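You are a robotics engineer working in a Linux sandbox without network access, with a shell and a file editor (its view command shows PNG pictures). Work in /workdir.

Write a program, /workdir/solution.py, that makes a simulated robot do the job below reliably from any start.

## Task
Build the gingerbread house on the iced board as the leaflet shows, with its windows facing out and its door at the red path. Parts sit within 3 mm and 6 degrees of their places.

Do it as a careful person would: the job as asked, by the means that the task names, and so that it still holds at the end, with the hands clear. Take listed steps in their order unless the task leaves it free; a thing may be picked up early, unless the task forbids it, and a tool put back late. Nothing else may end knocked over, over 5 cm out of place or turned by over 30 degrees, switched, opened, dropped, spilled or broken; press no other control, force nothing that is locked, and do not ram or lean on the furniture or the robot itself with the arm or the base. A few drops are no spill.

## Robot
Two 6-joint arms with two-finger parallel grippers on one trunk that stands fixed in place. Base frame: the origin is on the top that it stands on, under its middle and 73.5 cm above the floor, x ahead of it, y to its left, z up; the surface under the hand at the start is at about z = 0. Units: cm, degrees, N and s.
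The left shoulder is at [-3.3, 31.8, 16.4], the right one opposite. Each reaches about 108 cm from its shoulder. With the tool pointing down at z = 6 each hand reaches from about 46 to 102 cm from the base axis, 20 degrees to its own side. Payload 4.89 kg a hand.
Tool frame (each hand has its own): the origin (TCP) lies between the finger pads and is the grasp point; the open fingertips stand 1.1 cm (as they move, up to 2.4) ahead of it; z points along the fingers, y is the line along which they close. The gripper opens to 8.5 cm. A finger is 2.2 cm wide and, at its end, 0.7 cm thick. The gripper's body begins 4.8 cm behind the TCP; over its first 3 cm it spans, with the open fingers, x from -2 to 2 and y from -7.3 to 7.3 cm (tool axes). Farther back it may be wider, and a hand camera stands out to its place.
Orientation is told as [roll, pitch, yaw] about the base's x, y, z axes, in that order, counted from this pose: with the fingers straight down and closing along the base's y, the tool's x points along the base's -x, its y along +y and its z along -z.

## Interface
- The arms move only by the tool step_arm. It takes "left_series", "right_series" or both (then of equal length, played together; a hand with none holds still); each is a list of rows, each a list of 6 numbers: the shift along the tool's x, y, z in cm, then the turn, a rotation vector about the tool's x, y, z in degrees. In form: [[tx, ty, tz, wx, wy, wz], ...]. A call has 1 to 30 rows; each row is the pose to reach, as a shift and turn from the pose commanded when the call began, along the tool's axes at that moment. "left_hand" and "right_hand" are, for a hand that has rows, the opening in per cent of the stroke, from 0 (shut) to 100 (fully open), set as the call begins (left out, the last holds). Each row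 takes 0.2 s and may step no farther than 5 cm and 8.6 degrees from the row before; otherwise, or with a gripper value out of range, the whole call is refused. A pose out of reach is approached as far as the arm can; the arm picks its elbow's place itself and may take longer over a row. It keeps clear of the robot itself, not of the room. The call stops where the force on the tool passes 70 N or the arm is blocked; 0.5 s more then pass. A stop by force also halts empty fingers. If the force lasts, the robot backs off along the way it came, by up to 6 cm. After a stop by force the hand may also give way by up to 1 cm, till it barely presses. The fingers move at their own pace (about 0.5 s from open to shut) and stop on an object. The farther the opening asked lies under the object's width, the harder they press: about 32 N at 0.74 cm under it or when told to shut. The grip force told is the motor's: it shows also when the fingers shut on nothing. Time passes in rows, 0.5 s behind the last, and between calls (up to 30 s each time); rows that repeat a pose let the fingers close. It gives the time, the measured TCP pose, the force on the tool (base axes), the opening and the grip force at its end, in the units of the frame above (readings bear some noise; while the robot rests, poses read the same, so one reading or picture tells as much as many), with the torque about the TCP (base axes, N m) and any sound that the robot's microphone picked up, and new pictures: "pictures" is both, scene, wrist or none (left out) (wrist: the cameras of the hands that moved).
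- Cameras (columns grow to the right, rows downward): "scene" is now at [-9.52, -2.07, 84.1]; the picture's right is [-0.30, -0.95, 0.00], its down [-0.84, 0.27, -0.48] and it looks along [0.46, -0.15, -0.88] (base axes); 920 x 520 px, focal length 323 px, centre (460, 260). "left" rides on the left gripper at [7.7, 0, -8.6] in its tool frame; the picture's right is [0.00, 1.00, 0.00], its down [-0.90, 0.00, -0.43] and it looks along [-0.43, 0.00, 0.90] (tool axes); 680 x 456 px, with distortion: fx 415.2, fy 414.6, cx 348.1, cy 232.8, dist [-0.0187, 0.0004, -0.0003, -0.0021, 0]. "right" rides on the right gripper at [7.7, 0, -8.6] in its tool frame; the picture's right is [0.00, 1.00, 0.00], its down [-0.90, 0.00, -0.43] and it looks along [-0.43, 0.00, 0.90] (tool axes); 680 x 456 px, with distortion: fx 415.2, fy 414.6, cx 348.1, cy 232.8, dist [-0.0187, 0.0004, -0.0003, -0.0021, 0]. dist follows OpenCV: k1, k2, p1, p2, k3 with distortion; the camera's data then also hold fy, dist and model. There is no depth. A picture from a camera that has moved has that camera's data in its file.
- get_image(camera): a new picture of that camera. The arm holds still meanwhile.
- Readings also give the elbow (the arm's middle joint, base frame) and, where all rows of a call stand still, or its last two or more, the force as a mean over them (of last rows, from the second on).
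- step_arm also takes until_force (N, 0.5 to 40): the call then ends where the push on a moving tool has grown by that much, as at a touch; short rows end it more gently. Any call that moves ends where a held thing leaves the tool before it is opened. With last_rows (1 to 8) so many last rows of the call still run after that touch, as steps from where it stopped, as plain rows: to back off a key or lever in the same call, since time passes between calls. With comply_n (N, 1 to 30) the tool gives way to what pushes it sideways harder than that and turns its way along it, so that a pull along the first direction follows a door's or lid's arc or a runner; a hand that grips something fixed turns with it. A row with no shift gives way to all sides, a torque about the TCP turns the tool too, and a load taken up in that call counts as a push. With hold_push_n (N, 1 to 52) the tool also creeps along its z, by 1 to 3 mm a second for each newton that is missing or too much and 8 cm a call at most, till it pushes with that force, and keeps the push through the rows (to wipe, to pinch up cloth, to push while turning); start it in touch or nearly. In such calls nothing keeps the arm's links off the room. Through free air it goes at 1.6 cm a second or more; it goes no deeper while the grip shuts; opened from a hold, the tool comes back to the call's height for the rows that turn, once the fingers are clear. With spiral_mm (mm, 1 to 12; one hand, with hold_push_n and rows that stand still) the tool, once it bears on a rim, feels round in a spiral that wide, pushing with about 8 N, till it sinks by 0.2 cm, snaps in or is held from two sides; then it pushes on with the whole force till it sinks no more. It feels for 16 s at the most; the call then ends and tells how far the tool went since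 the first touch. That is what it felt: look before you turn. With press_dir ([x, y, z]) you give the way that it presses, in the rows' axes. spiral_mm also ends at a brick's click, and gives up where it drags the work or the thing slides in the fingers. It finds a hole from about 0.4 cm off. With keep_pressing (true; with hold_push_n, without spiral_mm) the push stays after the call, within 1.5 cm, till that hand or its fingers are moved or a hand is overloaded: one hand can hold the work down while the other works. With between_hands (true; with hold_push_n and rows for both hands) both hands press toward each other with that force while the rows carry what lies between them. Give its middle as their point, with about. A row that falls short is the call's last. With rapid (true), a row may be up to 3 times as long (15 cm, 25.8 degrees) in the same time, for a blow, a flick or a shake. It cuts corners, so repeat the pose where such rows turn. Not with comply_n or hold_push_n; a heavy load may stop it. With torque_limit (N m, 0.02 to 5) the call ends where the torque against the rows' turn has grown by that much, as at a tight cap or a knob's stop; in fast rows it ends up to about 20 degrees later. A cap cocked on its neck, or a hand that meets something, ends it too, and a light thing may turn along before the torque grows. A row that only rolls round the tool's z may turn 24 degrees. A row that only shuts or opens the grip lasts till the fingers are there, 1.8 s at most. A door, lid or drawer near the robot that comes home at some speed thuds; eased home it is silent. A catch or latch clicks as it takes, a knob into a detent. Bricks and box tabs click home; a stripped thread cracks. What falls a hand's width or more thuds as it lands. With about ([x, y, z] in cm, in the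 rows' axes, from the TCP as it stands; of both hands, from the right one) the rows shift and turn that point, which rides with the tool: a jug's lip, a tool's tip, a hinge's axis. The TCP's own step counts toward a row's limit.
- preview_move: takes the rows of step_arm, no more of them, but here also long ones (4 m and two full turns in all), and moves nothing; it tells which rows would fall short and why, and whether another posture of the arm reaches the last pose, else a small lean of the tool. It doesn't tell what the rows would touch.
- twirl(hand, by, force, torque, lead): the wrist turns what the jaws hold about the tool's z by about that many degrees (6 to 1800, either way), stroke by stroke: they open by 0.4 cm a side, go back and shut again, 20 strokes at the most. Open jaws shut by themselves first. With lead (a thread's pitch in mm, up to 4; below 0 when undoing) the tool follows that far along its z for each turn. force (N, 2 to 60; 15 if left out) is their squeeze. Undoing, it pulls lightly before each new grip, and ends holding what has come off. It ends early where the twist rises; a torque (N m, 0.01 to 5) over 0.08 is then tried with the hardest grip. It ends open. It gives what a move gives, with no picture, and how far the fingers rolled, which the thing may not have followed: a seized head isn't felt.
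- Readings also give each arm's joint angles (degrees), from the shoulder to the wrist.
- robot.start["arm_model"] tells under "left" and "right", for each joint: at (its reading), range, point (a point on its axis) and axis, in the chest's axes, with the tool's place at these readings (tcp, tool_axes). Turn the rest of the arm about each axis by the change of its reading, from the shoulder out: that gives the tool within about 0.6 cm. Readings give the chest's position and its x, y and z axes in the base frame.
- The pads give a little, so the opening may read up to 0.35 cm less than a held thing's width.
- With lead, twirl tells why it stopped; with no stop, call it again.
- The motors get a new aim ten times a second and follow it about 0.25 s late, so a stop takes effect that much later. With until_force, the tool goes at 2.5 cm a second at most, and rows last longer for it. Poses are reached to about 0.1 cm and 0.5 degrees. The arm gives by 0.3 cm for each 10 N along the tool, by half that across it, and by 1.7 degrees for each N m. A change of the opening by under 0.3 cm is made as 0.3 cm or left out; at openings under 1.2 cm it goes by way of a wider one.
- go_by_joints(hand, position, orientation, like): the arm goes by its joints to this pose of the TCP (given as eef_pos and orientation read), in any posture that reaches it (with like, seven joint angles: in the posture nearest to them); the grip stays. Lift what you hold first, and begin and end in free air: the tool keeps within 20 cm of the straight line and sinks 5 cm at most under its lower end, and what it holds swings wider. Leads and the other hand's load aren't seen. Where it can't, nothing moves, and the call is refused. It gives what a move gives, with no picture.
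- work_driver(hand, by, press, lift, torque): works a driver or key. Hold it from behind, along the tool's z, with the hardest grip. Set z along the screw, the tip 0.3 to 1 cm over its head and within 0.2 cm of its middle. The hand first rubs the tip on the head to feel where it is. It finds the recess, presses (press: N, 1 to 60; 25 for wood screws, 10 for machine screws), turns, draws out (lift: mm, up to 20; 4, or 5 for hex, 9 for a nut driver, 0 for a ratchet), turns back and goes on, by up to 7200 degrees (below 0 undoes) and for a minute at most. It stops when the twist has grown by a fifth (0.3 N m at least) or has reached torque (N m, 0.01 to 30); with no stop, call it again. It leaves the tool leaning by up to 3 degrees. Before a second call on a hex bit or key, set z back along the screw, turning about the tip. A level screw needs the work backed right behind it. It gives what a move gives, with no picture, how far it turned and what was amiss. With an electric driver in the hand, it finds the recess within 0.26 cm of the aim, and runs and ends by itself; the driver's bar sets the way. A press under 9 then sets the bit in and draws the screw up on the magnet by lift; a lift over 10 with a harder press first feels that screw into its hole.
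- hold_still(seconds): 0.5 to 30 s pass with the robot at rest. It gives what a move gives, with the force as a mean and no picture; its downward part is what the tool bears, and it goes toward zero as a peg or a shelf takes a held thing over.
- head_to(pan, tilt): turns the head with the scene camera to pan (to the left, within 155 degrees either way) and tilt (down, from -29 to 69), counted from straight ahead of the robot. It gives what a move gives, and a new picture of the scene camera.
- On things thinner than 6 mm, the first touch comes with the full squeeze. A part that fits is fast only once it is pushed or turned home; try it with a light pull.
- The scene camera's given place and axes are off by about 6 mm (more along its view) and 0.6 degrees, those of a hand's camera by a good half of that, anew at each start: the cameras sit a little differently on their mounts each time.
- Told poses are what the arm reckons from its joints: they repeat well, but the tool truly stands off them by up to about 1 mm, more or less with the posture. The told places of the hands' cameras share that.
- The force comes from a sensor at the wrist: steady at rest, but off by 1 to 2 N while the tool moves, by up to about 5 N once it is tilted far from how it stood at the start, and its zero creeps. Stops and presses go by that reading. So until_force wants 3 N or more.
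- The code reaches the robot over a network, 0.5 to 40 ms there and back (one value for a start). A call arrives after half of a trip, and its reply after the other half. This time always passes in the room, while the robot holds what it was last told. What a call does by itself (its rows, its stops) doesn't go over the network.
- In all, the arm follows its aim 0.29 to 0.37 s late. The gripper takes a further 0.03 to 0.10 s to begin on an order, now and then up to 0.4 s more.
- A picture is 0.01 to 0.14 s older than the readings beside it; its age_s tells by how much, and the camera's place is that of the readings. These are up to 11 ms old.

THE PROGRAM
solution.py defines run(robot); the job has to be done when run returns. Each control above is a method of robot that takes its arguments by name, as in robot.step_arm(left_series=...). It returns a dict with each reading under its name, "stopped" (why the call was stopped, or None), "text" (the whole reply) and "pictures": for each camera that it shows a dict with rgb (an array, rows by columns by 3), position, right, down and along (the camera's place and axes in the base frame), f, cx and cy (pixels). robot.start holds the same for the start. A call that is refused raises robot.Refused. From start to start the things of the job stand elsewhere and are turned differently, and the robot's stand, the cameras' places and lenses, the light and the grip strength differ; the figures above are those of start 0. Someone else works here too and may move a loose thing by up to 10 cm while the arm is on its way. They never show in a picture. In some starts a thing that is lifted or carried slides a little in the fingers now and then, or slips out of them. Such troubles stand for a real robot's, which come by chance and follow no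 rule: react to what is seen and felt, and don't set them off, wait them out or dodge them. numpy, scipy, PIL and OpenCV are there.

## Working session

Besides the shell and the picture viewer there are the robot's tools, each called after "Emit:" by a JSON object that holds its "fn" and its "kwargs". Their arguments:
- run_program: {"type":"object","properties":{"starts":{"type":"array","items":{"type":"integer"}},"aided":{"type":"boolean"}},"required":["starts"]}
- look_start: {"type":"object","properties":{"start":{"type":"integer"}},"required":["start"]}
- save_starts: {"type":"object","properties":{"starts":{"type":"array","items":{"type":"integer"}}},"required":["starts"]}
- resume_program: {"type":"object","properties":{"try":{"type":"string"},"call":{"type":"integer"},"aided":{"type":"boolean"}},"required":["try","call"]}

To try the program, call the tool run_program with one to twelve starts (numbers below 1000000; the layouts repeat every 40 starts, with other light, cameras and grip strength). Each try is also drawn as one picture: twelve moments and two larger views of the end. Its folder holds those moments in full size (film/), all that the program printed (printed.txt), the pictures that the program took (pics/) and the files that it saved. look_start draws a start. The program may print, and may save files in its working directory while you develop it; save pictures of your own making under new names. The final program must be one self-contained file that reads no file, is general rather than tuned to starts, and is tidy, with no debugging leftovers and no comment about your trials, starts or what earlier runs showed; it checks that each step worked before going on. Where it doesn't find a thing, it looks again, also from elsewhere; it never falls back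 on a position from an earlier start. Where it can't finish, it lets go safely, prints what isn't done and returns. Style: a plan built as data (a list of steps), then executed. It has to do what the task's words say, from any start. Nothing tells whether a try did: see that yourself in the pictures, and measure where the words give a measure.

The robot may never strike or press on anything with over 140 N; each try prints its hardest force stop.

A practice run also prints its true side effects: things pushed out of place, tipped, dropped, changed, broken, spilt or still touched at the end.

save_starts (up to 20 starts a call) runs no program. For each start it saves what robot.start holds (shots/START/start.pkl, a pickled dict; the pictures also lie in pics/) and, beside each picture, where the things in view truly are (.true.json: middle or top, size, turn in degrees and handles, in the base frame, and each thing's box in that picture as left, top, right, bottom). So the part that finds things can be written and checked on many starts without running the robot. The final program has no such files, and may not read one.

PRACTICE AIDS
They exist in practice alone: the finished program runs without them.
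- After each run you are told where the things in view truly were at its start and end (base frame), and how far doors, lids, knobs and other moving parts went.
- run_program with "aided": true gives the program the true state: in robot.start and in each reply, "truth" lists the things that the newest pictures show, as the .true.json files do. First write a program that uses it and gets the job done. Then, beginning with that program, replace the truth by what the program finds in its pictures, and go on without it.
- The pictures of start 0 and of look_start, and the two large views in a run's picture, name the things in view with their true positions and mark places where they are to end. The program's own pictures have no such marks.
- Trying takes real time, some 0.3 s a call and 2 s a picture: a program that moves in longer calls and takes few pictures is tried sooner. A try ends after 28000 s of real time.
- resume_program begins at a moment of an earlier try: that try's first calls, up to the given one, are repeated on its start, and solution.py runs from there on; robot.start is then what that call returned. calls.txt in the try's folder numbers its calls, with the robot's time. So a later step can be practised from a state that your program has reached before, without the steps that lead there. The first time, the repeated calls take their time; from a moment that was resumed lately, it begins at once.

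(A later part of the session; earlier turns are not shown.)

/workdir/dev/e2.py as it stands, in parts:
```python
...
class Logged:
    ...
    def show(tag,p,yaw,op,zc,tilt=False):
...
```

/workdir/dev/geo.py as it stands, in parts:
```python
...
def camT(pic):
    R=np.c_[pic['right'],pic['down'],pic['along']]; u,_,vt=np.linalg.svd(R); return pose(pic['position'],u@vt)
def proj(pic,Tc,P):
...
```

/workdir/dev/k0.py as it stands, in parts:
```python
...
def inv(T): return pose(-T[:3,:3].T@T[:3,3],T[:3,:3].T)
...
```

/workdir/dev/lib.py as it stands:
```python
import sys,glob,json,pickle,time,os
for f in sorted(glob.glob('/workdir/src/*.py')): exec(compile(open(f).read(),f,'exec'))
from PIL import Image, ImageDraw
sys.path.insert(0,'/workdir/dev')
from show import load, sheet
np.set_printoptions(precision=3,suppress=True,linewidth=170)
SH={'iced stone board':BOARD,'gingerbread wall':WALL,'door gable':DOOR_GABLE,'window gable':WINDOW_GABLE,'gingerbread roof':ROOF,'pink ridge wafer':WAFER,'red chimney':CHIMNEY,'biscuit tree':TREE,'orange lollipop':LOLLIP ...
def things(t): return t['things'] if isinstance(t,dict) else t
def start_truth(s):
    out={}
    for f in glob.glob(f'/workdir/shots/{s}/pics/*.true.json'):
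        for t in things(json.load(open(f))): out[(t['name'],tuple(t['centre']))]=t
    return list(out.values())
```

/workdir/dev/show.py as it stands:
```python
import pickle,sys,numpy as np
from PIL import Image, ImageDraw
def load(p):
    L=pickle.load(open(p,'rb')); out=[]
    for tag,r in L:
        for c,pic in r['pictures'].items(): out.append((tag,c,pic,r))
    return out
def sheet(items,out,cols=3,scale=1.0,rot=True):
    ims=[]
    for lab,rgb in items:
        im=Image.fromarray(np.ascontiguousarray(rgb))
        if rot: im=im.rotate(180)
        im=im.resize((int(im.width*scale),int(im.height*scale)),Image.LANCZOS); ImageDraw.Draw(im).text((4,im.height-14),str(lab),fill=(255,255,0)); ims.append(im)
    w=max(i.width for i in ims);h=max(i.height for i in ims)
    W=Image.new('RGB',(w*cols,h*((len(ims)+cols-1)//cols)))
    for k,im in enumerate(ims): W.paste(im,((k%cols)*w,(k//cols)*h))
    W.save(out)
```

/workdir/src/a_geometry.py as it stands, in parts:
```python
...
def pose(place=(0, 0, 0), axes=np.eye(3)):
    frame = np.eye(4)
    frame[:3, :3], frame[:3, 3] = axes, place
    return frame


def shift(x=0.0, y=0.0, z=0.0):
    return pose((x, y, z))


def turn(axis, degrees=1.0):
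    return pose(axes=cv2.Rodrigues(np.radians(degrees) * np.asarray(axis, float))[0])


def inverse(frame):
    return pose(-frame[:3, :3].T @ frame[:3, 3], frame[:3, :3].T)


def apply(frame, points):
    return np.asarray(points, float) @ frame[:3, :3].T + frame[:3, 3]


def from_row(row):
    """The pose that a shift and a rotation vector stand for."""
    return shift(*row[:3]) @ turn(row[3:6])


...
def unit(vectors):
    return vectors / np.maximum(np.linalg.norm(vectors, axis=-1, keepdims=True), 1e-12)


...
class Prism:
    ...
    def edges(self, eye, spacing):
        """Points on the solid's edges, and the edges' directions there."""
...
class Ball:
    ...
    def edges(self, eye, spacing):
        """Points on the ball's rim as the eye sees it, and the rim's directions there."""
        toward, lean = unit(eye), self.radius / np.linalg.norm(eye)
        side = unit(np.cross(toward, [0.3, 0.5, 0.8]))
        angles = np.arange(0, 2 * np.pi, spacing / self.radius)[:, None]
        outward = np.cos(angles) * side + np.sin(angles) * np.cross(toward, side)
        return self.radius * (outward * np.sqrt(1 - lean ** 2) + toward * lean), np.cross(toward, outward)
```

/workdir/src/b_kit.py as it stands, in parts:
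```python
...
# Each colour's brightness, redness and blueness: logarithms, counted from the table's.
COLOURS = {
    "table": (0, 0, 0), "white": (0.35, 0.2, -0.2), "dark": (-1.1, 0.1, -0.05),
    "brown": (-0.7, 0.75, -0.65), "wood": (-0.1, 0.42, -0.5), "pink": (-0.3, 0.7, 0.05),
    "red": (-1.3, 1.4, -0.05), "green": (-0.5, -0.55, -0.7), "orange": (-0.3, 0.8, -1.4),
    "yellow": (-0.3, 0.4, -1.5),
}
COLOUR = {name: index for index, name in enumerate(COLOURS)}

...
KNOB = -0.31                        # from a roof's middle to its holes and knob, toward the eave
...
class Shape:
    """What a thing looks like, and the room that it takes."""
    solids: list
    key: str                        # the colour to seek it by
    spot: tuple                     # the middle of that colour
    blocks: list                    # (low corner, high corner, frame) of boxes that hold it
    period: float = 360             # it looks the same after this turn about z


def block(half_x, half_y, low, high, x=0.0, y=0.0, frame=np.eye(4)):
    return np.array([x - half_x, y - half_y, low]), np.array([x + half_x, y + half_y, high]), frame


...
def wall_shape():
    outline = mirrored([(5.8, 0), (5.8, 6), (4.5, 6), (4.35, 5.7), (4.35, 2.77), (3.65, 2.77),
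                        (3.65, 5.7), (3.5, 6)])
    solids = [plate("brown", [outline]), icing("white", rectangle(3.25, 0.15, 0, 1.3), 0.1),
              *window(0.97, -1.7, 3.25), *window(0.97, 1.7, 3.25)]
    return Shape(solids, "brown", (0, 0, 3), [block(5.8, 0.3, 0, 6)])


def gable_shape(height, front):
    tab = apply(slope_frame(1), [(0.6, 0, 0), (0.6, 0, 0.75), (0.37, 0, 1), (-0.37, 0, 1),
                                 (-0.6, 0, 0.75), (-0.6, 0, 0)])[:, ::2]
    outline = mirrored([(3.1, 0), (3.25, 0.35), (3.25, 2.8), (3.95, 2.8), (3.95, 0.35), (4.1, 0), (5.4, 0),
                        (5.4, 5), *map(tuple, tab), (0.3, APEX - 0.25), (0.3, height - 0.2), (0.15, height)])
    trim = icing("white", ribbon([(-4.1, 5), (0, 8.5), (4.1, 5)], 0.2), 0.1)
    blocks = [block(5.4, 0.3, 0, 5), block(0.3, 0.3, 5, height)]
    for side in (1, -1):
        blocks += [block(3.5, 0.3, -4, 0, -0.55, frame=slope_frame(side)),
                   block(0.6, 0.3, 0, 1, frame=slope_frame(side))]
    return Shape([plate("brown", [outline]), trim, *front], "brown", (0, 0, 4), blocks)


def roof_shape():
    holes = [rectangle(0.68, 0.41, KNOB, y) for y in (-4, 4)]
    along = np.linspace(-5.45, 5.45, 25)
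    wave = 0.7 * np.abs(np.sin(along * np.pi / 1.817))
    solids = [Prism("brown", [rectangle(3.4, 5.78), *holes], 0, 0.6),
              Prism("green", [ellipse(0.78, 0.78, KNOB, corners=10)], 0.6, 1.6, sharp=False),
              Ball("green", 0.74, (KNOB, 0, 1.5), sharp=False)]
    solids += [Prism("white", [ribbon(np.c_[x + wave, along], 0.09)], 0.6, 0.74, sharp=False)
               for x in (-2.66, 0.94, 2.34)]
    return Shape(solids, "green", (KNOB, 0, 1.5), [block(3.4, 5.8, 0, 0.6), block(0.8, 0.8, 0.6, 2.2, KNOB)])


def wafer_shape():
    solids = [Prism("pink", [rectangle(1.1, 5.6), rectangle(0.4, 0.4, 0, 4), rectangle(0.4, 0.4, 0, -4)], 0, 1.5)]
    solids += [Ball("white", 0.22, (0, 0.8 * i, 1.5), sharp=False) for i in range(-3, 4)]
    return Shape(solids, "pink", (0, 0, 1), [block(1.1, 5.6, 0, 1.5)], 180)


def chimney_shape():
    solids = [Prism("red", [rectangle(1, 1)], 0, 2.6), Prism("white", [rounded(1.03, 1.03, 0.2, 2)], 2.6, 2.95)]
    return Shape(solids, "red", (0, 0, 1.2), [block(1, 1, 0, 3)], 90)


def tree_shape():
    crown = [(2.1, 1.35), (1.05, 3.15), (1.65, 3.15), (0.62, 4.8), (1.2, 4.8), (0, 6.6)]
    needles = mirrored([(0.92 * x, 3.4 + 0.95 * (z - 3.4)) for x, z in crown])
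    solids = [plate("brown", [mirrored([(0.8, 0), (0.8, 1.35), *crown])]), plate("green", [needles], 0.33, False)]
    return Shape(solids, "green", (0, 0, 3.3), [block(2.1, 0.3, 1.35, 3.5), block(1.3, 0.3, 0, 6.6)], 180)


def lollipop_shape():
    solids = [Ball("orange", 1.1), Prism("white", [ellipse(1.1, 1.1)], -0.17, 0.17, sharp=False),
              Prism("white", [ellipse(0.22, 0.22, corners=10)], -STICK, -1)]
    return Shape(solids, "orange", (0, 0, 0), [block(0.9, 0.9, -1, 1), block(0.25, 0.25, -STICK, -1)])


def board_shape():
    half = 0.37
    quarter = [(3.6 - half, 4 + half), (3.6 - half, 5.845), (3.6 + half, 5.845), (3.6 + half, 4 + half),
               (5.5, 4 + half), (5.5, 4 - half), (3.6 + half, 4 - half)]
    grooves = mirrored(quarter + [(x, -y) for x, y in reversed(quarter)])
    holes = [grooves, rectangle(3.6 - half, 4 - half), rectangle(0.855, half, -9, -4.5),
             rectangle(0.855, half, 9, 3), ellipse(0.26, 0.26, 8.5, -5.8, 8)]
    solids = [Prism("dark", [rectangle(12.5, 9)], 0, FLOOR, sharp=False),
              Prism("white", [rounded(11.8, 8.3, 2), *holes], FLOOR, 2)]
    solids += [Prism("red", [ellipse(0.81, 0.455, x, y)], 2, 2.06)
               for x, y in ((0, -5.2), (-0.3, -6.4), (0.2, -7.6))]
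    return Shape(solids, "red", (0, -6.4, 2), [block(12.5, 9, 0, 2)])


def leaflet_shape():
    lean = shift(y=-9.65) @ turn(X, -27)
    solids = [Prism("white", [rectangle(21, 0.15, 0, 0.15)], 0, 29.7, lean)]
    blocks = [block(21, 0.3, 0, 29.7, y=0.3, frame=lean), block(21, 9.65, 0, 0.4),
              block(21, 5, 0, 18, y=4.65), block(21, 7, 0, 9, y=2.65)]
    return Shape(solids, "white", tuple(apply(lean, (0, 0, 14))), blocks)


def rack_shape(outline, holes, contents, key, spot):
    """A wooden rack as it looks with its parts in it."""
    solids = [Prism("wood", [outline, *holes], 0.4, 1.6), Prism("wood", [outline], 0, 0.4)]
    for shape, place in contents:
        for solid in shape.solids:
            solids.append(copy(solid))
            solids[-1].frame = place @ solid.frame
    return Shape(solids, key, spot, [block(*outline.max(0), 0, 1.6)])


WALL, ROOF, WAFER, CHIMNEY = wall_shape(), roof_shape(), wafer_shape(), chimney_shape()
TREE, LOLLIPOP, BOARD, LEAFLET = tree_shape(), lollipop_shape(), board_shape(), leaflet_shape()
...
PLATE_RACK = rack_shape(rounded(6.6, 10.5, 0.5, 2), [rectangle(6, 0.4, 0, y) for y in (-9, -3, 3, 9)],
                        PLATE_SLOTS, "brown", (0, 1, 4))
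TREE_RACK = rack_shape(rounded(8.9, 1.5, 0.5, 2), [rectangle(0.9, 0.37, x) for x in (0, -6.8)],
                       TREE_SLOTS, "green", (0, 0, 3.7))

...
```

```bash
cd /workdir; cat > src/c_vision.py <<'E'


# -------------------------------------------------------------------- vision

PALETTE = np.array(list(COLOURS.values()))
SPREAD = np.array([0.55, 0.11, 0.13])      # how much brightness, redness and blueness vary


class Picture:
    """A picture without distortion, and the camera that took it."""

    def __init__(self, data, tint=None):
        self.lens = np.array([[data["f"], 0, data["cx"]], [0, data.get("fy", data["f"]), data["cy"]], [0, 0, 1]])
        axes = np.c_[data["right"], data["down"], data["along"]]
        self.told = pose(data["position"], Rotation.from_matrix(axes).as_matrix())
        self.camera = self.told
        self.rgb = cv2.undistort(np.asarray(data["rgb"], np.float32), self.lens, data.get("dist", np.zeros(5)))
        self.size = np.array(self.rgb.shape[1::-1])
        red, green, blue = np.log(cv2.GaussianBlur(self.rgb, (0, 0), 0.7) + 6).transpose(2, 0, 1)
        self.tone = np.dstack([green, red - green, blue - green])
        self.tint = self.table_tone() if tint is None else tint
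        self.cover = []                     # the robot's own fingers, as (solids, pose)
        self.known_chances = None

    def table_tone(self):
        """The tone of the largest bluish area."""
        tones = self.tone[::4, ::4].reshape(-1, 3)
        middle = np.array([5.0, -0.18, 0.12])
        for width in (0.1, 0.07, 0.04, 0.04):
            near = (np.abs(tones - middle) < [0.7, width, width]).all(1)
            middle = np.median(tones[near], axis=0) if near.sum() > 200 else middle
        return middle

    def chances(self):
        """For each pixel, how likely each colour is."""
        if self.known_chances is None:
            costs = [(((self.tone - (self.tint + tone).astype(np.float32)) * scale) ** 2).sum(2)
                     for tone, scale in zip(PALETTE, sharpness(PALETTE).astype(np.float32))]
            weights = np.exp(-0.5 * np.dstack(costs))
            self.known_chances = (weights / (weights.sum(2, keepdims=True) + 1e-3)).astype(np.float16)
        return self.known_chances

    def pixels(self, points, camera=None):
        seen = apply(inverse(self.camera if camera is None else camera), points.reshape(-1, 3)) @ self.lens.T
        return (seen[:, :2] / np.maximum(seen[:, 2:], 1e-3)).reshape(*points.shape[:-1], 2)

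    def rays(self, pixels):
        return unit(np.c_[pixels, np.ones(len(pixels))] @ np.linalg.inv(self.lens).T) @ self.camera[:3, :3].T

    def on_level(self, pixels, height):
        rays = self.rays(pixels)
        return self.camera[:3, 3] + rays * ((height - self.camera[2, 3]) / np.minimum(rays[:, 2:], -1e-3))

    def holds(self, pixels, border=3):
        return ((pixels > border) & (pixels < self.size - 1 - border)).all(-1)

    def cast(self, pixels, scene):
        """The distance, colour and index of what each pixel shows, of a scene of (solids, pose)."""
        rays, eye = self.rays(pixels), self.camera[:3, 3]
        depth, colour, owner = np.full(len(rays), np.inf), np.zeros(len(rays), int), np.full(len(rays), -1)
        for index, (solids, place) in enumerate(scene + self.cover):
            for solid in solids:
                back = inverse(place @ solid.frame)
                start, ways = apply(back, eye), rays @ back[:3, :3].T
                toward = solid.middle - start
                near = np.flatnonzero(toward @ toward - (ways @ toward) ** 2 < solid.radius ** 2)
                if len(near):
                    way = solid.hit(start, ways[near])
                    first = way < depth[near]
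                    near = near[first]
                    depth[near], colour[near], owner[near] = way[first], COLOUR.get(solid.colour, -1), index
        return depth, colour, owner


def sharpness(tones):
    """Strong colours vary more than pale ones."""
    widen = 0.55 + 1.3 * np.linalg.norm(tones[..., 1:], axis=-1, keepdims=True)
    return 1 / (SPREAD * np.where([False, True, True], widen, 1))


def corners(shape):
    return np.vstack([apply(frame, list(product(*zip(low, high)))) for low, high, frame in shape.blocks])


def template(picture, shape, place, others=(), count=900):
    """Points on the thing and on the table just round it, with the colours that they should show."""
    outline = picture.pixels(apply(place, corners(shape)))
    low, high = outline.min(0), outline.max(0)
    rim = np.clip(0.15 * (high - low).min(), 4, 25)
    low, high = np.maximum(low - rim, 0), np.minimum(high + rim, picture.size)
    if (high - low < 3).any():
        return np.zeros((0, 3)), np.zeros(0, int)
    step = max(0.9, np.sqrt((high - low).prod() / count))
    grid = np.stack(np.meshgrid(*(np.arange(a, b, step) for a, b in zip(low, high))), -1)
    pixels = grid.reshape(-1, 2)
    depth, colour, owner = picture.cast(pixels, [(shape.solids, place), *others])
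    reach = 2 * int(np.ceil(rim / step)) + 1
    near = cv2.dilate((owner == 0).reshape(grid.shape[:2]).astype(np.uint8), np.ones((reach, reach))).ravel()
    keep = (near > 0) & (owner <= 0)
    points = np.where(owner[keep, None] == 0,
                      picture.camera[:3, 3] + picture.rays(pixels[keep]) * np.minimum(depth[keep, None], 1e4),
                      picture.on_level(pixels[keep], 0))
    return points, colour[keep]


def agreement(picture, points, colours, shifts=np.zeros((1, 3))):
    """From 0 to 1, how well the picture shows the template at each shift."""
    counts = np.bincount(colours, minlength=len(COLOURS))
    if counts[1:].sum() < 8:
        return np.zeros(len(shifts))
    weights = counts[colours] ** -0.5
    pixels = np.rint(picture.pixels(points + shifts[:, None])).astype(int)
    columns, rows = np.clip(pixels, 0, picture.size - 1).transpose(2, 0, 1)
    return (picture.chances()[rows, columns, colours] * picture.holds(pixels, 0)) @ weights / weights.sum()


def seeds(picture, shape, others, allowed):
    """Places where the picture shows about as much of the shape's key colour as the shape has."""
    mask = (picture.chances()[..., COLOUR[shape.key]] > 0.4).astype(np.uint8)
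    _, _, stats, middles = cv2.connectedComponentsWithStats(cv2.dilate(mask, np.ones((3, 3))))
    large = 1 + np.argsort(-stats[1:, cv2.CC_STAT_AREA])[:150]
    middles, areas = middles[large], stats[large, cv2.CC_STAT_AREA]
    spots = picture.on_level(middles, shape.spot[2])
    areas = areas * (np.linalg.norm(spots - picture.camera[:3, 3], axis=1) / picture.lens[0, 0]) ** 2
    fitting = (areas > shape.area[0]) & (areas < shape.area[1]) & (picture.cast(middles, list(others))[2] < 0)
    return [spot for spot in spots[fitting] if allowed(spot)]


def search(picture, shape, rests, others=(), allowed=lambda spot: True):
    """Where on the table the picture may show the shape: (agreement, pose), the best first."""
    def best_near(place, span):
        steps = np.linspace(-span, span, 7)
        shifts = np.array(list(product(steps, steps, [0])))
        marks = agreement(picture, *template(picture, shape, place, others, 500), shifts)
        return marks.max(), pose(shifts[marks.argmax()]) @ place

    found, size = [], np.ptp(corners(shape), axis=0).max()
    for spot in seeds(picture, shape, others, allowed):
        tries = []
        for rest, yaw in product(rests, np.arange(0, shape.period, 20)):
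            place = turn(Z, yaw) @ rest
            tries.append(best_near(shift(*(spot - apply(place, shape.spot))[:2]) @ place, 0.3 + size / 9))
        for mark, place in sorted(tries, key=lambda pair: -pair[0])[:3]:
            for scale in (1, 0.5, 0.25) if mark > 0.3 else ():
                pivot = pose(apply(place, shape.spot))
                mark, place = max((best_near(pivot @ turn(Z, yaw * scale) @ inverse(pivot) @ place,
                                             scale * (0.2 + size / 18)) for yaw in (0, -7, 7)),
                                  key=lambda pair: pair[0])
            found.append((mark, place))
    return sorted(found, key=lambda pair: -pair[0])


def borders(picture, shape, place, others):
    """The thing's edges that part two colours in this view: points, pixels, normals and the colours."""
    eye = picture.camera[:3, 3]
    spacing = 5 * np.linalg.norm(apply(place, shape.spot) - eye) / picture.lens[0, 0]
    points, along = [], []
    for solid in shape.solids:
        if solid.sharp:
            spots, ways = solid.edges(apply(inverse(place @ solid.frame), eye), spacing)
            points.append(apply(solid.frame, spots))
            along.append(ways @ solid.frame[:3, :3].T)
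    points, along = np.vstack(points), np.vstack(along)
    pixels = picture.pixels(apply(place, points))
    normals = unit(picture.pixels(apply(place, points + 0.01 * along)) - pixels)[:, ::-1] * [1, -1]
    scene = [(shape.solids, place), *others]
    keep = picture.holds(pixels, 6)
    keep[keep] = (picture.cast(pixels[keep], scene)[0]
                  > np.linalg.norm(apply(place, points[keep]) - eye, axis=1) - 0.03)
    points, pixels, normals = points[keep], pixels[keep], normals[keep]
    probes = pixels + np.array([-2.2, -0.2, 0.2, 2.2])[:, None, None] * normals
    far_a, a, b, far_b = picture.cast(probes.reshape(-1, 2), scene)[1].reshape(4, -1)
    keep = (a != b) & (a == far_a) & (b == far_b) & (np.minimum(a, b) >= 0)
    return points[keep], pixels[keep], normals[keep], a[keep], b[keep]


def find_borders(picture, pixels, normals, before, after, reach):
    """How far along its normal each border truly lies, and whether it shows at all."""
    steps = np.arange(-reach - 4, reach + 4.1, 0.5)
    line = pixels[:, None] + steps[:, None] * normals[:, None]

    def read(image):
        return np.stack([map_coordinates(image[..., channel], [line[..., 1], line[..., 0]], order=1, mode="nearest")
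                         for channel in range(3)], -1)

    change = PALETTE[after] - PALETTE[before]
    probe = change / SPREAD ** 2
    tones = read(picture.tone) - (picture.tint + PALETTE[before])[:, None]
    profile = (tones * probe[:, None]).sum(2) / (change * probe).sum(1)[:, None]
    profile = uniform_filter1d(np.clip(profile, -0.4, 1.4), 3, axis=1)
    rise = (profile[:, 8:] - profile[:, :-8])[:, 4:-4]
    best = (np.minimum(rise, 1.2) - 0.25 * np.abs(steps[8:-8]) / reach).argmax(1)
    rows, middle = np.arange(len(best)), best + 8
    window = read(picture.rgb)[rows[:, None], middle[:, None] + np.arange(-8, 9)]
    contrast = window[:, 12:15].mean(1) - window[:, 2:5].mean(1)
    slope = uniform_filter1d(((window[:, 2:] - window[:, :-2]) * contrast[:, None]).sum(2), 3, axis=1)
    peak = 3 + slope[:, 3:-3].argmax(1)
    left, top, right = (slope[rows, peak + i] for i in (-1, 0, 1))
    fine = np.clip(0.5 * (left - right) / np.minimum(left - 2 * top + right, -1e-6), -1, 1)
    return steps[middle] + 0.5 * (peak - 7 + fine), rise[rows, best] > 0.3


@dataclass
class Fit:
    values: np.ndarray
    doubt: np.ndarray               # the values' standard deviations
    share: float                    # of the expected borders, how many lie where they should
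    count: int


def fit_views(shape, pictures, layout, doubt, slack, others=()):
    """Fits values, expected near zero within their doubts, so that the shape's borders match the pictures.

    layout(values) gives for each picture the thing's pose and the camera's; slack is how many cm
    the borders may be off at first.
    """
    doubt = np.maximum(np.asarray(doubt, float), 1e-4)
    values, share, count = np.zeros(len(doubt)), 0.0, 0
    stiffness = np.diag(doubt ** -2)
    place, camera = layout(values)[0]
    reach = slack * pictures[0].lens[0, 0] / np.linalg.norm(apply(place, shape.spot) - camera[:3, 3])
    for reach in [round(reach / 1.8 ** i) for i in range(6) if reach / 1.8 ** i > 3.5] + [3, 2]:
        marks, count = [], 0
        for picture, (place, camera) in zip(pictures, layout(values)):
            picture = copy(picture)
            picture.camera = camera
            points, pixels, normals, before, after = borders(picture, shape, place, others)
            offsets, shown = find_borders(picture, pixels, normals, before, after, reach)
            marks.append((points[shown], (pixels + offsets[:, None] * normals)[shown], normals[shown]))
            count += len(points)

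        def misses(trial):
            return np.concatenate([((picture.pixels(apply(place, points), camera) - goals) * normals).sum(1)
                                   for picture, (place, camera), (points, goals, normals)
                                   in zip(pictures, layout(trial), marks)])

        miss = misses(values)
        slopes = np.array([(misses(values + nudge) - miss) / 1e-3 for nudge in 1e-3 * np.eye(len(values))]).T
        for tolerance in np.array([0.6, 0.4, 0.25, 0.25]) * reach:
            weights = 1 / (1 + (miss / tolerance) ** 2) ** 2 / (0.5 * reach) ** 2
            stiffness = slopes.T @ (slopes * weights[:, None]) + np.diag(doubt ** -2)
            values = values - np.linalg.solve(stiffness, slopes.T @ (weights * miss) + values / doubt ** 2)
            miss = misses(values)
        share = (np.abs(miss) < 1.2).sum() / max(count, 12)
    return Fit(values, np.sqrt(np.diag(np.linalg.inv(stiffness))), share, count)


def fit_pose(shape, pictures, place, doubt, slack, others=(), axes=None):
    """Refines a pose. The doubts are those of a shift and turn in the given frame, else on the table."""
    axes = pose(place[:3, 3]) if axes is None else axes
    rest = inverse(axes) @ place
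    fit = fit_views(shape, pictures, lambda row: [(axes @ from_row(row) @ rest, each.camera) for each in pictures],
                    doubt, slack, others)
    return axes @ from_row(fit.values) @ rest, fit
E
python3 - <<'E'
import re
p='/workdir/src/b_kit.py'; s=open(p).read()
s=s.replace('''    blocks: list                    # (low''','''    area: tuple                     # the least and most of it that a view from above shows
    blocks: list                    # (low''')
for a,b in [('"brown", (0, 0, 3), [','"brown", (0, 0, 3), (5, 150), ['),('"brown", (0, 0, 4), blocks','"brown", (0, 0, 4), (5, 200), blocks'),
 ('return Shape(solids, "green", (KNOB, 0, 1.5), [block','blocks = [block(3.4, 5.8, 0, 0.6), block(0.8, 0.8, 0.6, 2.2, KNOB)]\n    return Shape(solids, "green", (KNOB, 0, 1.5), (0.8, 9), blocks)#'),
 ('"pink", (0, 0, 1), [','"pink", (0, 0, 1), (6, 70), ['),('"red", (0, 0, 1.2), [','"red", (0, 0, 1.2), (0.4, 16), ['),
 ('return Shape(solids, "green", (0, 0, 3.3), [block(2.1, 0.3, 1.35, 3.5), block(1.3, 0.3, 0, 6.6)], 180)','blocks = [block(2.1, 0.3, 1.35, 3.5), block(1.3, 0.3, 0, 6.6)]\n    return Shape(solids, "green", (0, 0, 3.3), (1, 25), blocks, 180)'),
 ('"orange", (0, 0, 0), [','"orange", (0, 0, 0), (0.8, 12), ['),
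 ('"red", (0, -6.4, 2), [block(12.5, 9, 0, 2)]','"white", (0, 0, 2), (100, 600), [block(12.5, 9, 0, 2)]'),
 ('(0, 0, 14))), blocks','(0, 0, 14))), (150, 2000), blocks'),('contents, key, spot):','contents, key, spot, area):'),('Shape(solids, key, spot, [','Shape(solids, key, spot, area, ['),
 ('"brown", (0, 1, 4))','"brown", (0, 1, 4), (15, 400))'),('"green", (0, 0, 3.7))','"green", (0, 0, 3.7), (1, 25))')]:
    assert a in s,a; s=s.replace(a,b)
s=re.sub(r'blocks\)#.*','blocks)',s)
open(p,'w').write(s)
E
cat >> dev/lib.py <<'E'
def tpose(t):
    sh=SH[t['name']]; c=np.array(t['centre'],float)
    if sh is LOLLIPOP: return None
    return pose([c[0],c[1],t['foot_top_z'][0]])@turn(Z,t['yaw'])
def draw(pic,scene,scale=2,box=None,marks=True):
    im=np.clip(pic.rgb,0,255).astype('u1'); im=cv2.resize(im,None,fx=scale,fy=scale,interpolation=cv2.INTER_CUBIC)
    for k,(sh,T) in enumerate(scene):
        P,px,n,a,b=borders(pic,sh,T,[(s.solids,t) for j,(s,t) in enumerate(scene) if j!=k])
        if not len(P): continue
        off,ok=find_borders(pic,px,n,a,b,2)
        for p,o,g in zip(px,off,ok):
            cv2.circle(im,tuple(np.rint((p+.5)*scale-.5).astype(int)),1,(0,255,0) if g and abs(o)<1.2 else (255,0,255),-1)
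    if box is not None: im=im[int(box[1]*scale):int(box[3]*scale),int(box[0]*scale):int(box[2]*scale)]
    return im
def crop_box(pic,sh,T,pad=25):
    o=pic.pixels(apply(T,corners(sh))); return np.r_[np.maximum(o.min(0)-pad,0),np.minimum(o.max(0)+pad,pic.size)]
E
cat > /tmp/r.py <<'E'
exec(open('/workdir/dev/lib.py').read())
print([ (s,t['tilt'],t['centre'][2]) for s in range(40) for t in start_truth(s) if 'lolli' in t['name']])
from collections import defaultdict
S=defaultdict(list); tints=[]
def add(data,truth,cam,tint=None):
    pic=Picture(data); tints.append((cam,*pic.tint))
    sc=[(SH[t['name']],tpose(t)) for t in truth if t['name'] in SH and tpose(t) is not None]
    w=[T for s,T in sc if s is WALL]
    if w: sc.append((PLATE_RACK,min(w,key=lambda T:T[0,3])@shift(0,9,-.4)))
    for t in truth:
        if 'lolli' in t['name']:
            c=np.array(t['centre'])
            best=max((pose(c)@turn(Z,y)@turn(X,90)@shift(z=1.6) for y in range(0,360,15)),key=lambda T:agreement(pic,*template(pic,LOLLIPOP,T))[0]); sc.append((LOLLIPOP,best))
    for sh,T in sc:
        P,C=template(pic,sh,T)
        if len(P)<10: continue
        st=np.linspace(-1,1,9); shifts=np.array(list(product(st,st,[0]))); m=agreement(pic,P,C,shifts)
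        if m.max()<.45: continue
        px=np.rint(pic.pixels(P+shifts[m.argmax()])).astype(int); ok=pic.holds(px); tn=pic.tone[px[ok,1],px[ok,0]]-pic.tint
        for c in set(C[ok]):
            if (C[ok]==c).sum()>8: S[(cam,list(COLOURS)[c],[k for k,v in {**SH,'rack':PLATE_RACK}.items() if v is sh][0][-8:])].append(np.median(tn[C[ok]==c],0))
for s in range(40):
    st=pickle.load(open(f'shots/{s}/start.pkl','rb')); add(st['pictures']['scene'],start_truth(s),'scene')
for f in sorted(glob.glob('runs/00[678]*/log.pkl')):
    L=load(f)
    for tag,c,p,r in L[1:2]: add(p,things(r['truth']),'wrist')
for k in sorted(S):
    a=np.array(S[k]); 
    if k[1]!='table': print(k,len(a),np.median(a,0).round(2),(np.percentile(a,90,0)-np.percentile(a,10,0)).round(2))
for c in('scene','wrist'):
    a=np.array([t[1:] for t in tints if t[0]==c]); print(c,a.mean(0),a.std(0),a.min(0),a.max(0))
E
time python3 /tmp/r.py
```

```text
[(0, 95, 1.2), (2, 95, 1.2), (3, 95, 1.2), (4, 95, 1.2), (5, 95, 1.2), (9, 90, 1.1), (11, 95, 1.2), (12, 90, 1.1), (13, 95, 1.2), (14, 95, 1.2), (16, 95, 1.2), (17, 95, 1.2), (18, 95, 1.2), (19, 95, 1.2), (20, 95, 1.2), (22, 95, 1.2), (23, 95, 1.2), (25, 95, 1.2), (27, 100, 1.5), (28, 78, 0.8), (29, 95, 1.2), (30, 95, 1.2), (31, 95, 1.2), (32, 95, 1.2), (33, 95, 1.2), (34, 95, 1.2), (36, 95, 1.2), (37, 95, 1.2), (38, 95, 1.2), (39, 95, 1.2)]
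('scene', 'brown', 'ead roof') 37 [-0.43  0.42 -0.34] [0.23 0.17 0.19]
('scene', 'brown', 'rack') 40 [-0.81  0.53 -0.48] [0.27 0.06 0.07]
('scene', 'dark', 'ne board') 38 [-0.61  0.11 -0.08] [0.29 0.03 0.04]
('scene', 'green', 'ead roof') 31 [-0.35 -0.28 -0.68] [0.22 0.18 0.08]
('scene', 'orange', 'lollipop') 25 [-0.1   0.01 -0.02] [0.24 0.38 0.3 ]
('scene', 'pink', 'ge wafer') 35 [-0.03  0.46  0.03] [0.16 0.11 0.01]
('scene', 'red', ' chimney') 33 [-0.6   0.3  -0.03] [0.91 0.49 0.05]
('scene', 'white', ' chimney') 33 [ 0.3   0.14 -0.1 ] [0.23 0.04 0.05]
('scene', 'white', ' leaflet') 36 [ 0.1   0.15 -0.13] [0.13 0.01 0.01]
('scene', 'white', 'ead roof') 37 [-0.11  0.32 -0.24] [0.29 0.11 0.07]
('scene', 'white', 'ge wafer') 24 [ 0.1   0.37 -0.01] [0.13 0.13 0.02]
('scene', 'white', 'lollipop') 25 [-0.08  0.05 -0.02] [0.21 0.15 0.09]
('scene', 'white', 'ne board') 38 [ 0.3   0.15 -0.13] [0.2  0.01 0.03]
('scene', 'white', 'rack') 40 [-0.4   0.33 -0.25] [0.42 0.09 0.12]
('scene', 'wood', 'rack') 40 [-0.22  0.31 -0.36] [0.27 0.02 0.03]
('scene', 'yellow', 'rack') 38 [-0.29  0.31 -0.33] [0.28 0.04 0.16]
('wrist', 'brown', 'ead roof') 24 [-0.55  0.52 -0.45] [0.21 0.05 0.08]
('wrist', 'brown', 'ow gable') 9 [-0.72  0.59 -0.54] [0.11 0.05 0.07]
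('wrist', 'brown', 'rack') 13 [-0.71  0.57 -0.52] [0.1  0.03 0.04]
('wrist', 'dark', 'ne board') 13 [-0.55  0.12 -0.07] [0.07 0.01 0.02]
('wrist', 'green', 'ead roof') 21 [-0.41 -0.47 -0.72] [0.31 0.15 0.05]
('wrist', 'orange', 'lollipop') 9 [-0.28  0.5  -0.47] [0.26 0.27 0.35]
('wrist', 'pink', 'ge wafer') 13 [-0.23  0.57  0.05] [0.12 0.03 0.01]
('wrist', 'red', ' chimney') 10 [-1.05  0.5  -0.05] [0.75 0.51 0.04]
('wrist', 'white', ' chimney') 10 [ 0.23  0.15 -0.14] [0.14 0.01 0.01]
('wrist', 'white', 'ead roof') 24 [-0.2   0.33 -0.25] [0.22 0.04 0.03]
('wrist', 'white', 'ge wafer') 8 [-0.03  0.38 -0.05] [0.21 0.1  0.04]
('wrist', 'white', 'lollipop') 9 [-0.02  0.11 -0.09] [0.21 0.13 0.1 ]
('wrist', 'white', 'ne board') 13 [ 0.44  0.15 -0.13] [0.06 0.02 0.01]
('wrist', 'white', 'ow gable') 9 [-0.09  0.3  -0.22] [0.15 0.03 0.04]
('wrist', 'white', 'rack') 13 [-0.18  0.29 -0.26] [0.13 0.05 0.06]
('wrist', 'wood', 'rack') 13 [-0.1   0.31 -0.34] [0.11 0.01 0.02]
('wrist', 'yellow', 'ow gable') 9 [-0.2   0.36 -0.64] [0.12 0.02 0.13]
('wrist', 'yellow', 'rack') 11 [-0.13  0.3  -0.41] [0.14 0.04 0.1 ]
scene [ 5.178 -0.133  0.078] [0.071 0.025 0.021] [ 5.039 -0.185  0.018] [ 5.384 -0.076  0.114]
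wrist [ 4.995 -0.125  0.074] [0.115 0.024 0.02 ] [ 4.781 -0.174  0.037] [ 5.16  -0.075  0.105]
real	0m21.724s
user	0m29.269s
sys	0m0.833s
```

```bash
cd /workdir; cat > /tmp/r.py <<'E'
exec(open('/workdir/dev/lib.py').read())
D=load('runs/005_start0/log.pkl')
tint={}
for i in (38,69): tint[D[i][1]]=Picture(D[i][2]).tint
print(tint)
def at(i,name,u,v,r=3):   # coordinates in the 0.9-scaled, rotated sheet tile
    p=Picture(D[i][2],tint[D[i][1]]); x=int(679-u/.9); y=int(455-v/.9)
    print(i,name,(p.tone[y-r:y+r+1,x-r:x+r+1].reshape(-1,3).mean(0)-p.tint).round(2),p.rgb[y,x].round())
at(15,'pink top',215,200); at(16,'pink side',300,215); at(17,'pink lit',210,385); at(52,'pink shade',300,250); at(17,'red',280,212); at(17,'red dark',315,212); at(17,'white top',297,163); at(57,'white shade',295,95); at(57,'red',295,152)
at(28,'green',305,205);at(28,'brown',250,205);at(29,'green side',305,200);at(29,'brown',250,205); at(29,'brown side',300,263,1); at(31,'orange',248,222);at(31,'orange',285,205);at(31,'stick',335,180,1); at(33,'green',365,185,2); at(35,'green dark',290,212,2)
at(36,'wood',200,270); at(36,'wood shade',220,150); at(36,'brown side',90,250); at(36,'brown top',293,230); at(36,'yellow',110,180,1); at(52,'table shade',150,180); at(52,'table',500,380); at(17,'stone',100,205,2); at(17,'icing',60,150); at(36,'finger',200,100); at(36,'pad',235,130,1); at(19,'back',270,225); at(31,'table sh',200,100); at(31,'leaflet in',60,250)
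L=load('runs/007_start27/log.pkl')
cols=np.array([(90,130,200),(255,255,255),(40,40,40),(140,70,20),(220,180,110),(255,130,200),(220,0,0),(0,200,0),(255,140,0),(255,255,0)])
E
python3 /tmp/r.py
```

```text
{'left': array([ 5.094, -0.109,  0.045], dtype=float32), 'right': array([ 5.047, -0.141,  0.072], dtype=float32)}
15 pink top [-0.44  0.6   0.06] [165.  98. 109.]
16 pink side [-1.21  0.56  0.09] [70. 42. 49.]
17 pink lit [-0.06  0.53  0.04] [225. 146. 160.]
52 pink shade [-0.57  0.61  0.06] [147.  86.  97.]
17 red [-1.83  1.01 -0.05] [58. 19. 19.]
17 red dark [-1.46  0.93 -0.06] [80. 32. 31.]
17 white top [-0.11  0.14 -0.15] [144. 139. 125.]
57 white shade [-0.36  0.15 -0.16] [112. 108.  96.]
57 red [-1.61  1.15 -0.09] [86. 26. 25.]
28 green [-0.29 -0.54 -0.65] [ 53. 110.  59.]
28 brown [-0.83  0.57 -0.56] [97. 61. 34.]
29 green side [-0.56 -0.55 -0.75] [38. 83. 39.]
29 brown [-0.42  0.58 -0.54] [152.  96.  58.]
29 brown side [-1.08  0.49 -0.38] [69. 46. 31.]
31 orange [-0.18  0.72 -1.28] [226. 124.  31.]
31 orange [-0.25  0.72 -1.2 ] [212. 115.  32.]
31 stick [ 0.36  0.14 -0.11] [219. 218. 209.]
33 green [-0.51 -0.61 -0.72] [38. 87. 43.]
35 green dark [-0.8  -0.48 -0.67] [32. 64. 33.]
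36 wood [-0.09  0.3  -0.37] [175. 143. 102.]
36 wood shade [-1.05  0.33 -0.37] [65. 51. 35.]
36 brown side [-1.31  0.66 -0.72] [70. 38. 17.]
36 brown top [-0.88  0.6  -0.58] [106.  62.  34.]
36 yellow [-0.48  0.28 -0.34] [115.  97.  74.]
52 table shade [-0.52 -0.03  0.01] [79. 91. 97.]
52 table [-0.11  0.    0.  ] [124. 140. 146.]
17 stone [-0.82 -0.    0.01] [54. 62. 66.]
17 icing [ 0.35  0.14 -0.12] [233. 225. 208.]
36 finger [-1.52  0.23 -0.21] [34. 29. 25.]
36 pad [-0.81  0.23 -0.2 ] [77. 67. 57.]
19 back [-1.27  0.69 -0.67] [76. 40. 18.]
31 table sh [-0.34 -0.02  0.01] [ 89. 105. 114.]
31 leaflet in [-0.6   0.16 -0.15] [80. 79. 72.]
```

```bash
cd /workdir; python3 - <<'E'
p='/workdir/src/b_kit.py'; s=open(p).read()
a=s.index('COLOURS = {'); b=s.index('COLOUR = {')
s=s[:a]+'''COLOURS = {
    "table": (-0.15, 0, 0), "white": (0.2, 0.15, -0.135), "dark": (-0.95, 0.07, -0.05),
    "brown": (-0.7, 0.55, -0.51), "wood": (-0.2, 0.31, -0.36), "pink": (-0.25, 0.52, 0.04),
    "red": (-1.15, 0.85, -0.08), "green": (-0.45, -0.38, -0.66), "orange": (-0.15, 0.65, -1.0),
    "yellow": (-0.35, 0.38, -0.95),
}
'''+s[b:]
open(p,'w').write(s)
p='/workdir/src/c_vision.py'; s=open(p).read()
a=s.index('            costs = [(((self.tone'); b=s.index('            weights = np.exp(')
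s=s[:a]+'''            costs = [cv2.transform(cv2.transform(self.tone, likeness(tone, self.tint)) ** 2, np.ones((1, 3)))
                     for tone in PALETTE]
'''+s[b:]
a=s.index('def sharpness'); b=s.index('def corners')
s=s[:a]+'''def likeness(tone, tint):
    """Maps a pixel's tone to its deviations from a colour; strong colours vary more, most of all in strength."""
    strength = np.linalg.norm(tone[1:])
    red, blue = tone[1:] / strength if strength else (1, 0)
    scale = np.array([[1 / 0.42, 0, 0], [0, red, blue], [0, -blue, red]])
    scale[1:] /= [[0.055 + 0.2 * strength], [0.045 + 0.09 * strength]]
    return np.c_[scale, -scale @ (tint + tone)]


'''+s[b:]
s=s.replace('SPREAD = np.array([0.55, 0.11, 0.13])','SPREAD = np.array([0.45, 0.1, 0.1]) ').replace('middle = np.array([5.0, -0.18, 0.12])','middle = np.array([5.05, -0.13, 0.075])')
open(p,'w').write(s)
E
cat >> dev/lib.py <<'E'
COLS=np.array([(90,130,200),(255,255,255),(60,60,60),(140,70,20),(220,180,110),(255,130,200),(220,0,0),(0,200,0),(255,140,0),(255,255,0)])
def classmap(p): return (p.chances().astype('f4')@COLS).clip(0,255).astype('u1')
E
cat > /tmp/r.py <<'E'
exec(open('/workdir/dev/lib.py').read())
items=[]
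for f in ('007_start27','006_start10'):
    L=load(f'runs/{f}/log.pkl')
    for d in L[:2]:
        t=time.time(); p=Picture(d[2]); items.append((f,classmap(p))); print(time.time()-t)
st=pickle.load(open(f'shots/31/start.pkl','rb')); items.append((31,classmap(Picture(st['pictures']['scene']))))
D=load('runs/005_start0/log.pkl'); items.append((42,classmap(Picture(D[42][2],Picture(D[38][2]).tint))))
sheet(items,'/tmp/a.png',2,1,False)
E
python3 /tmp/r.py
```

```text
0.20376324653625488
0.08340144157409668
0.11650323867797852
0.08549284934997559
```

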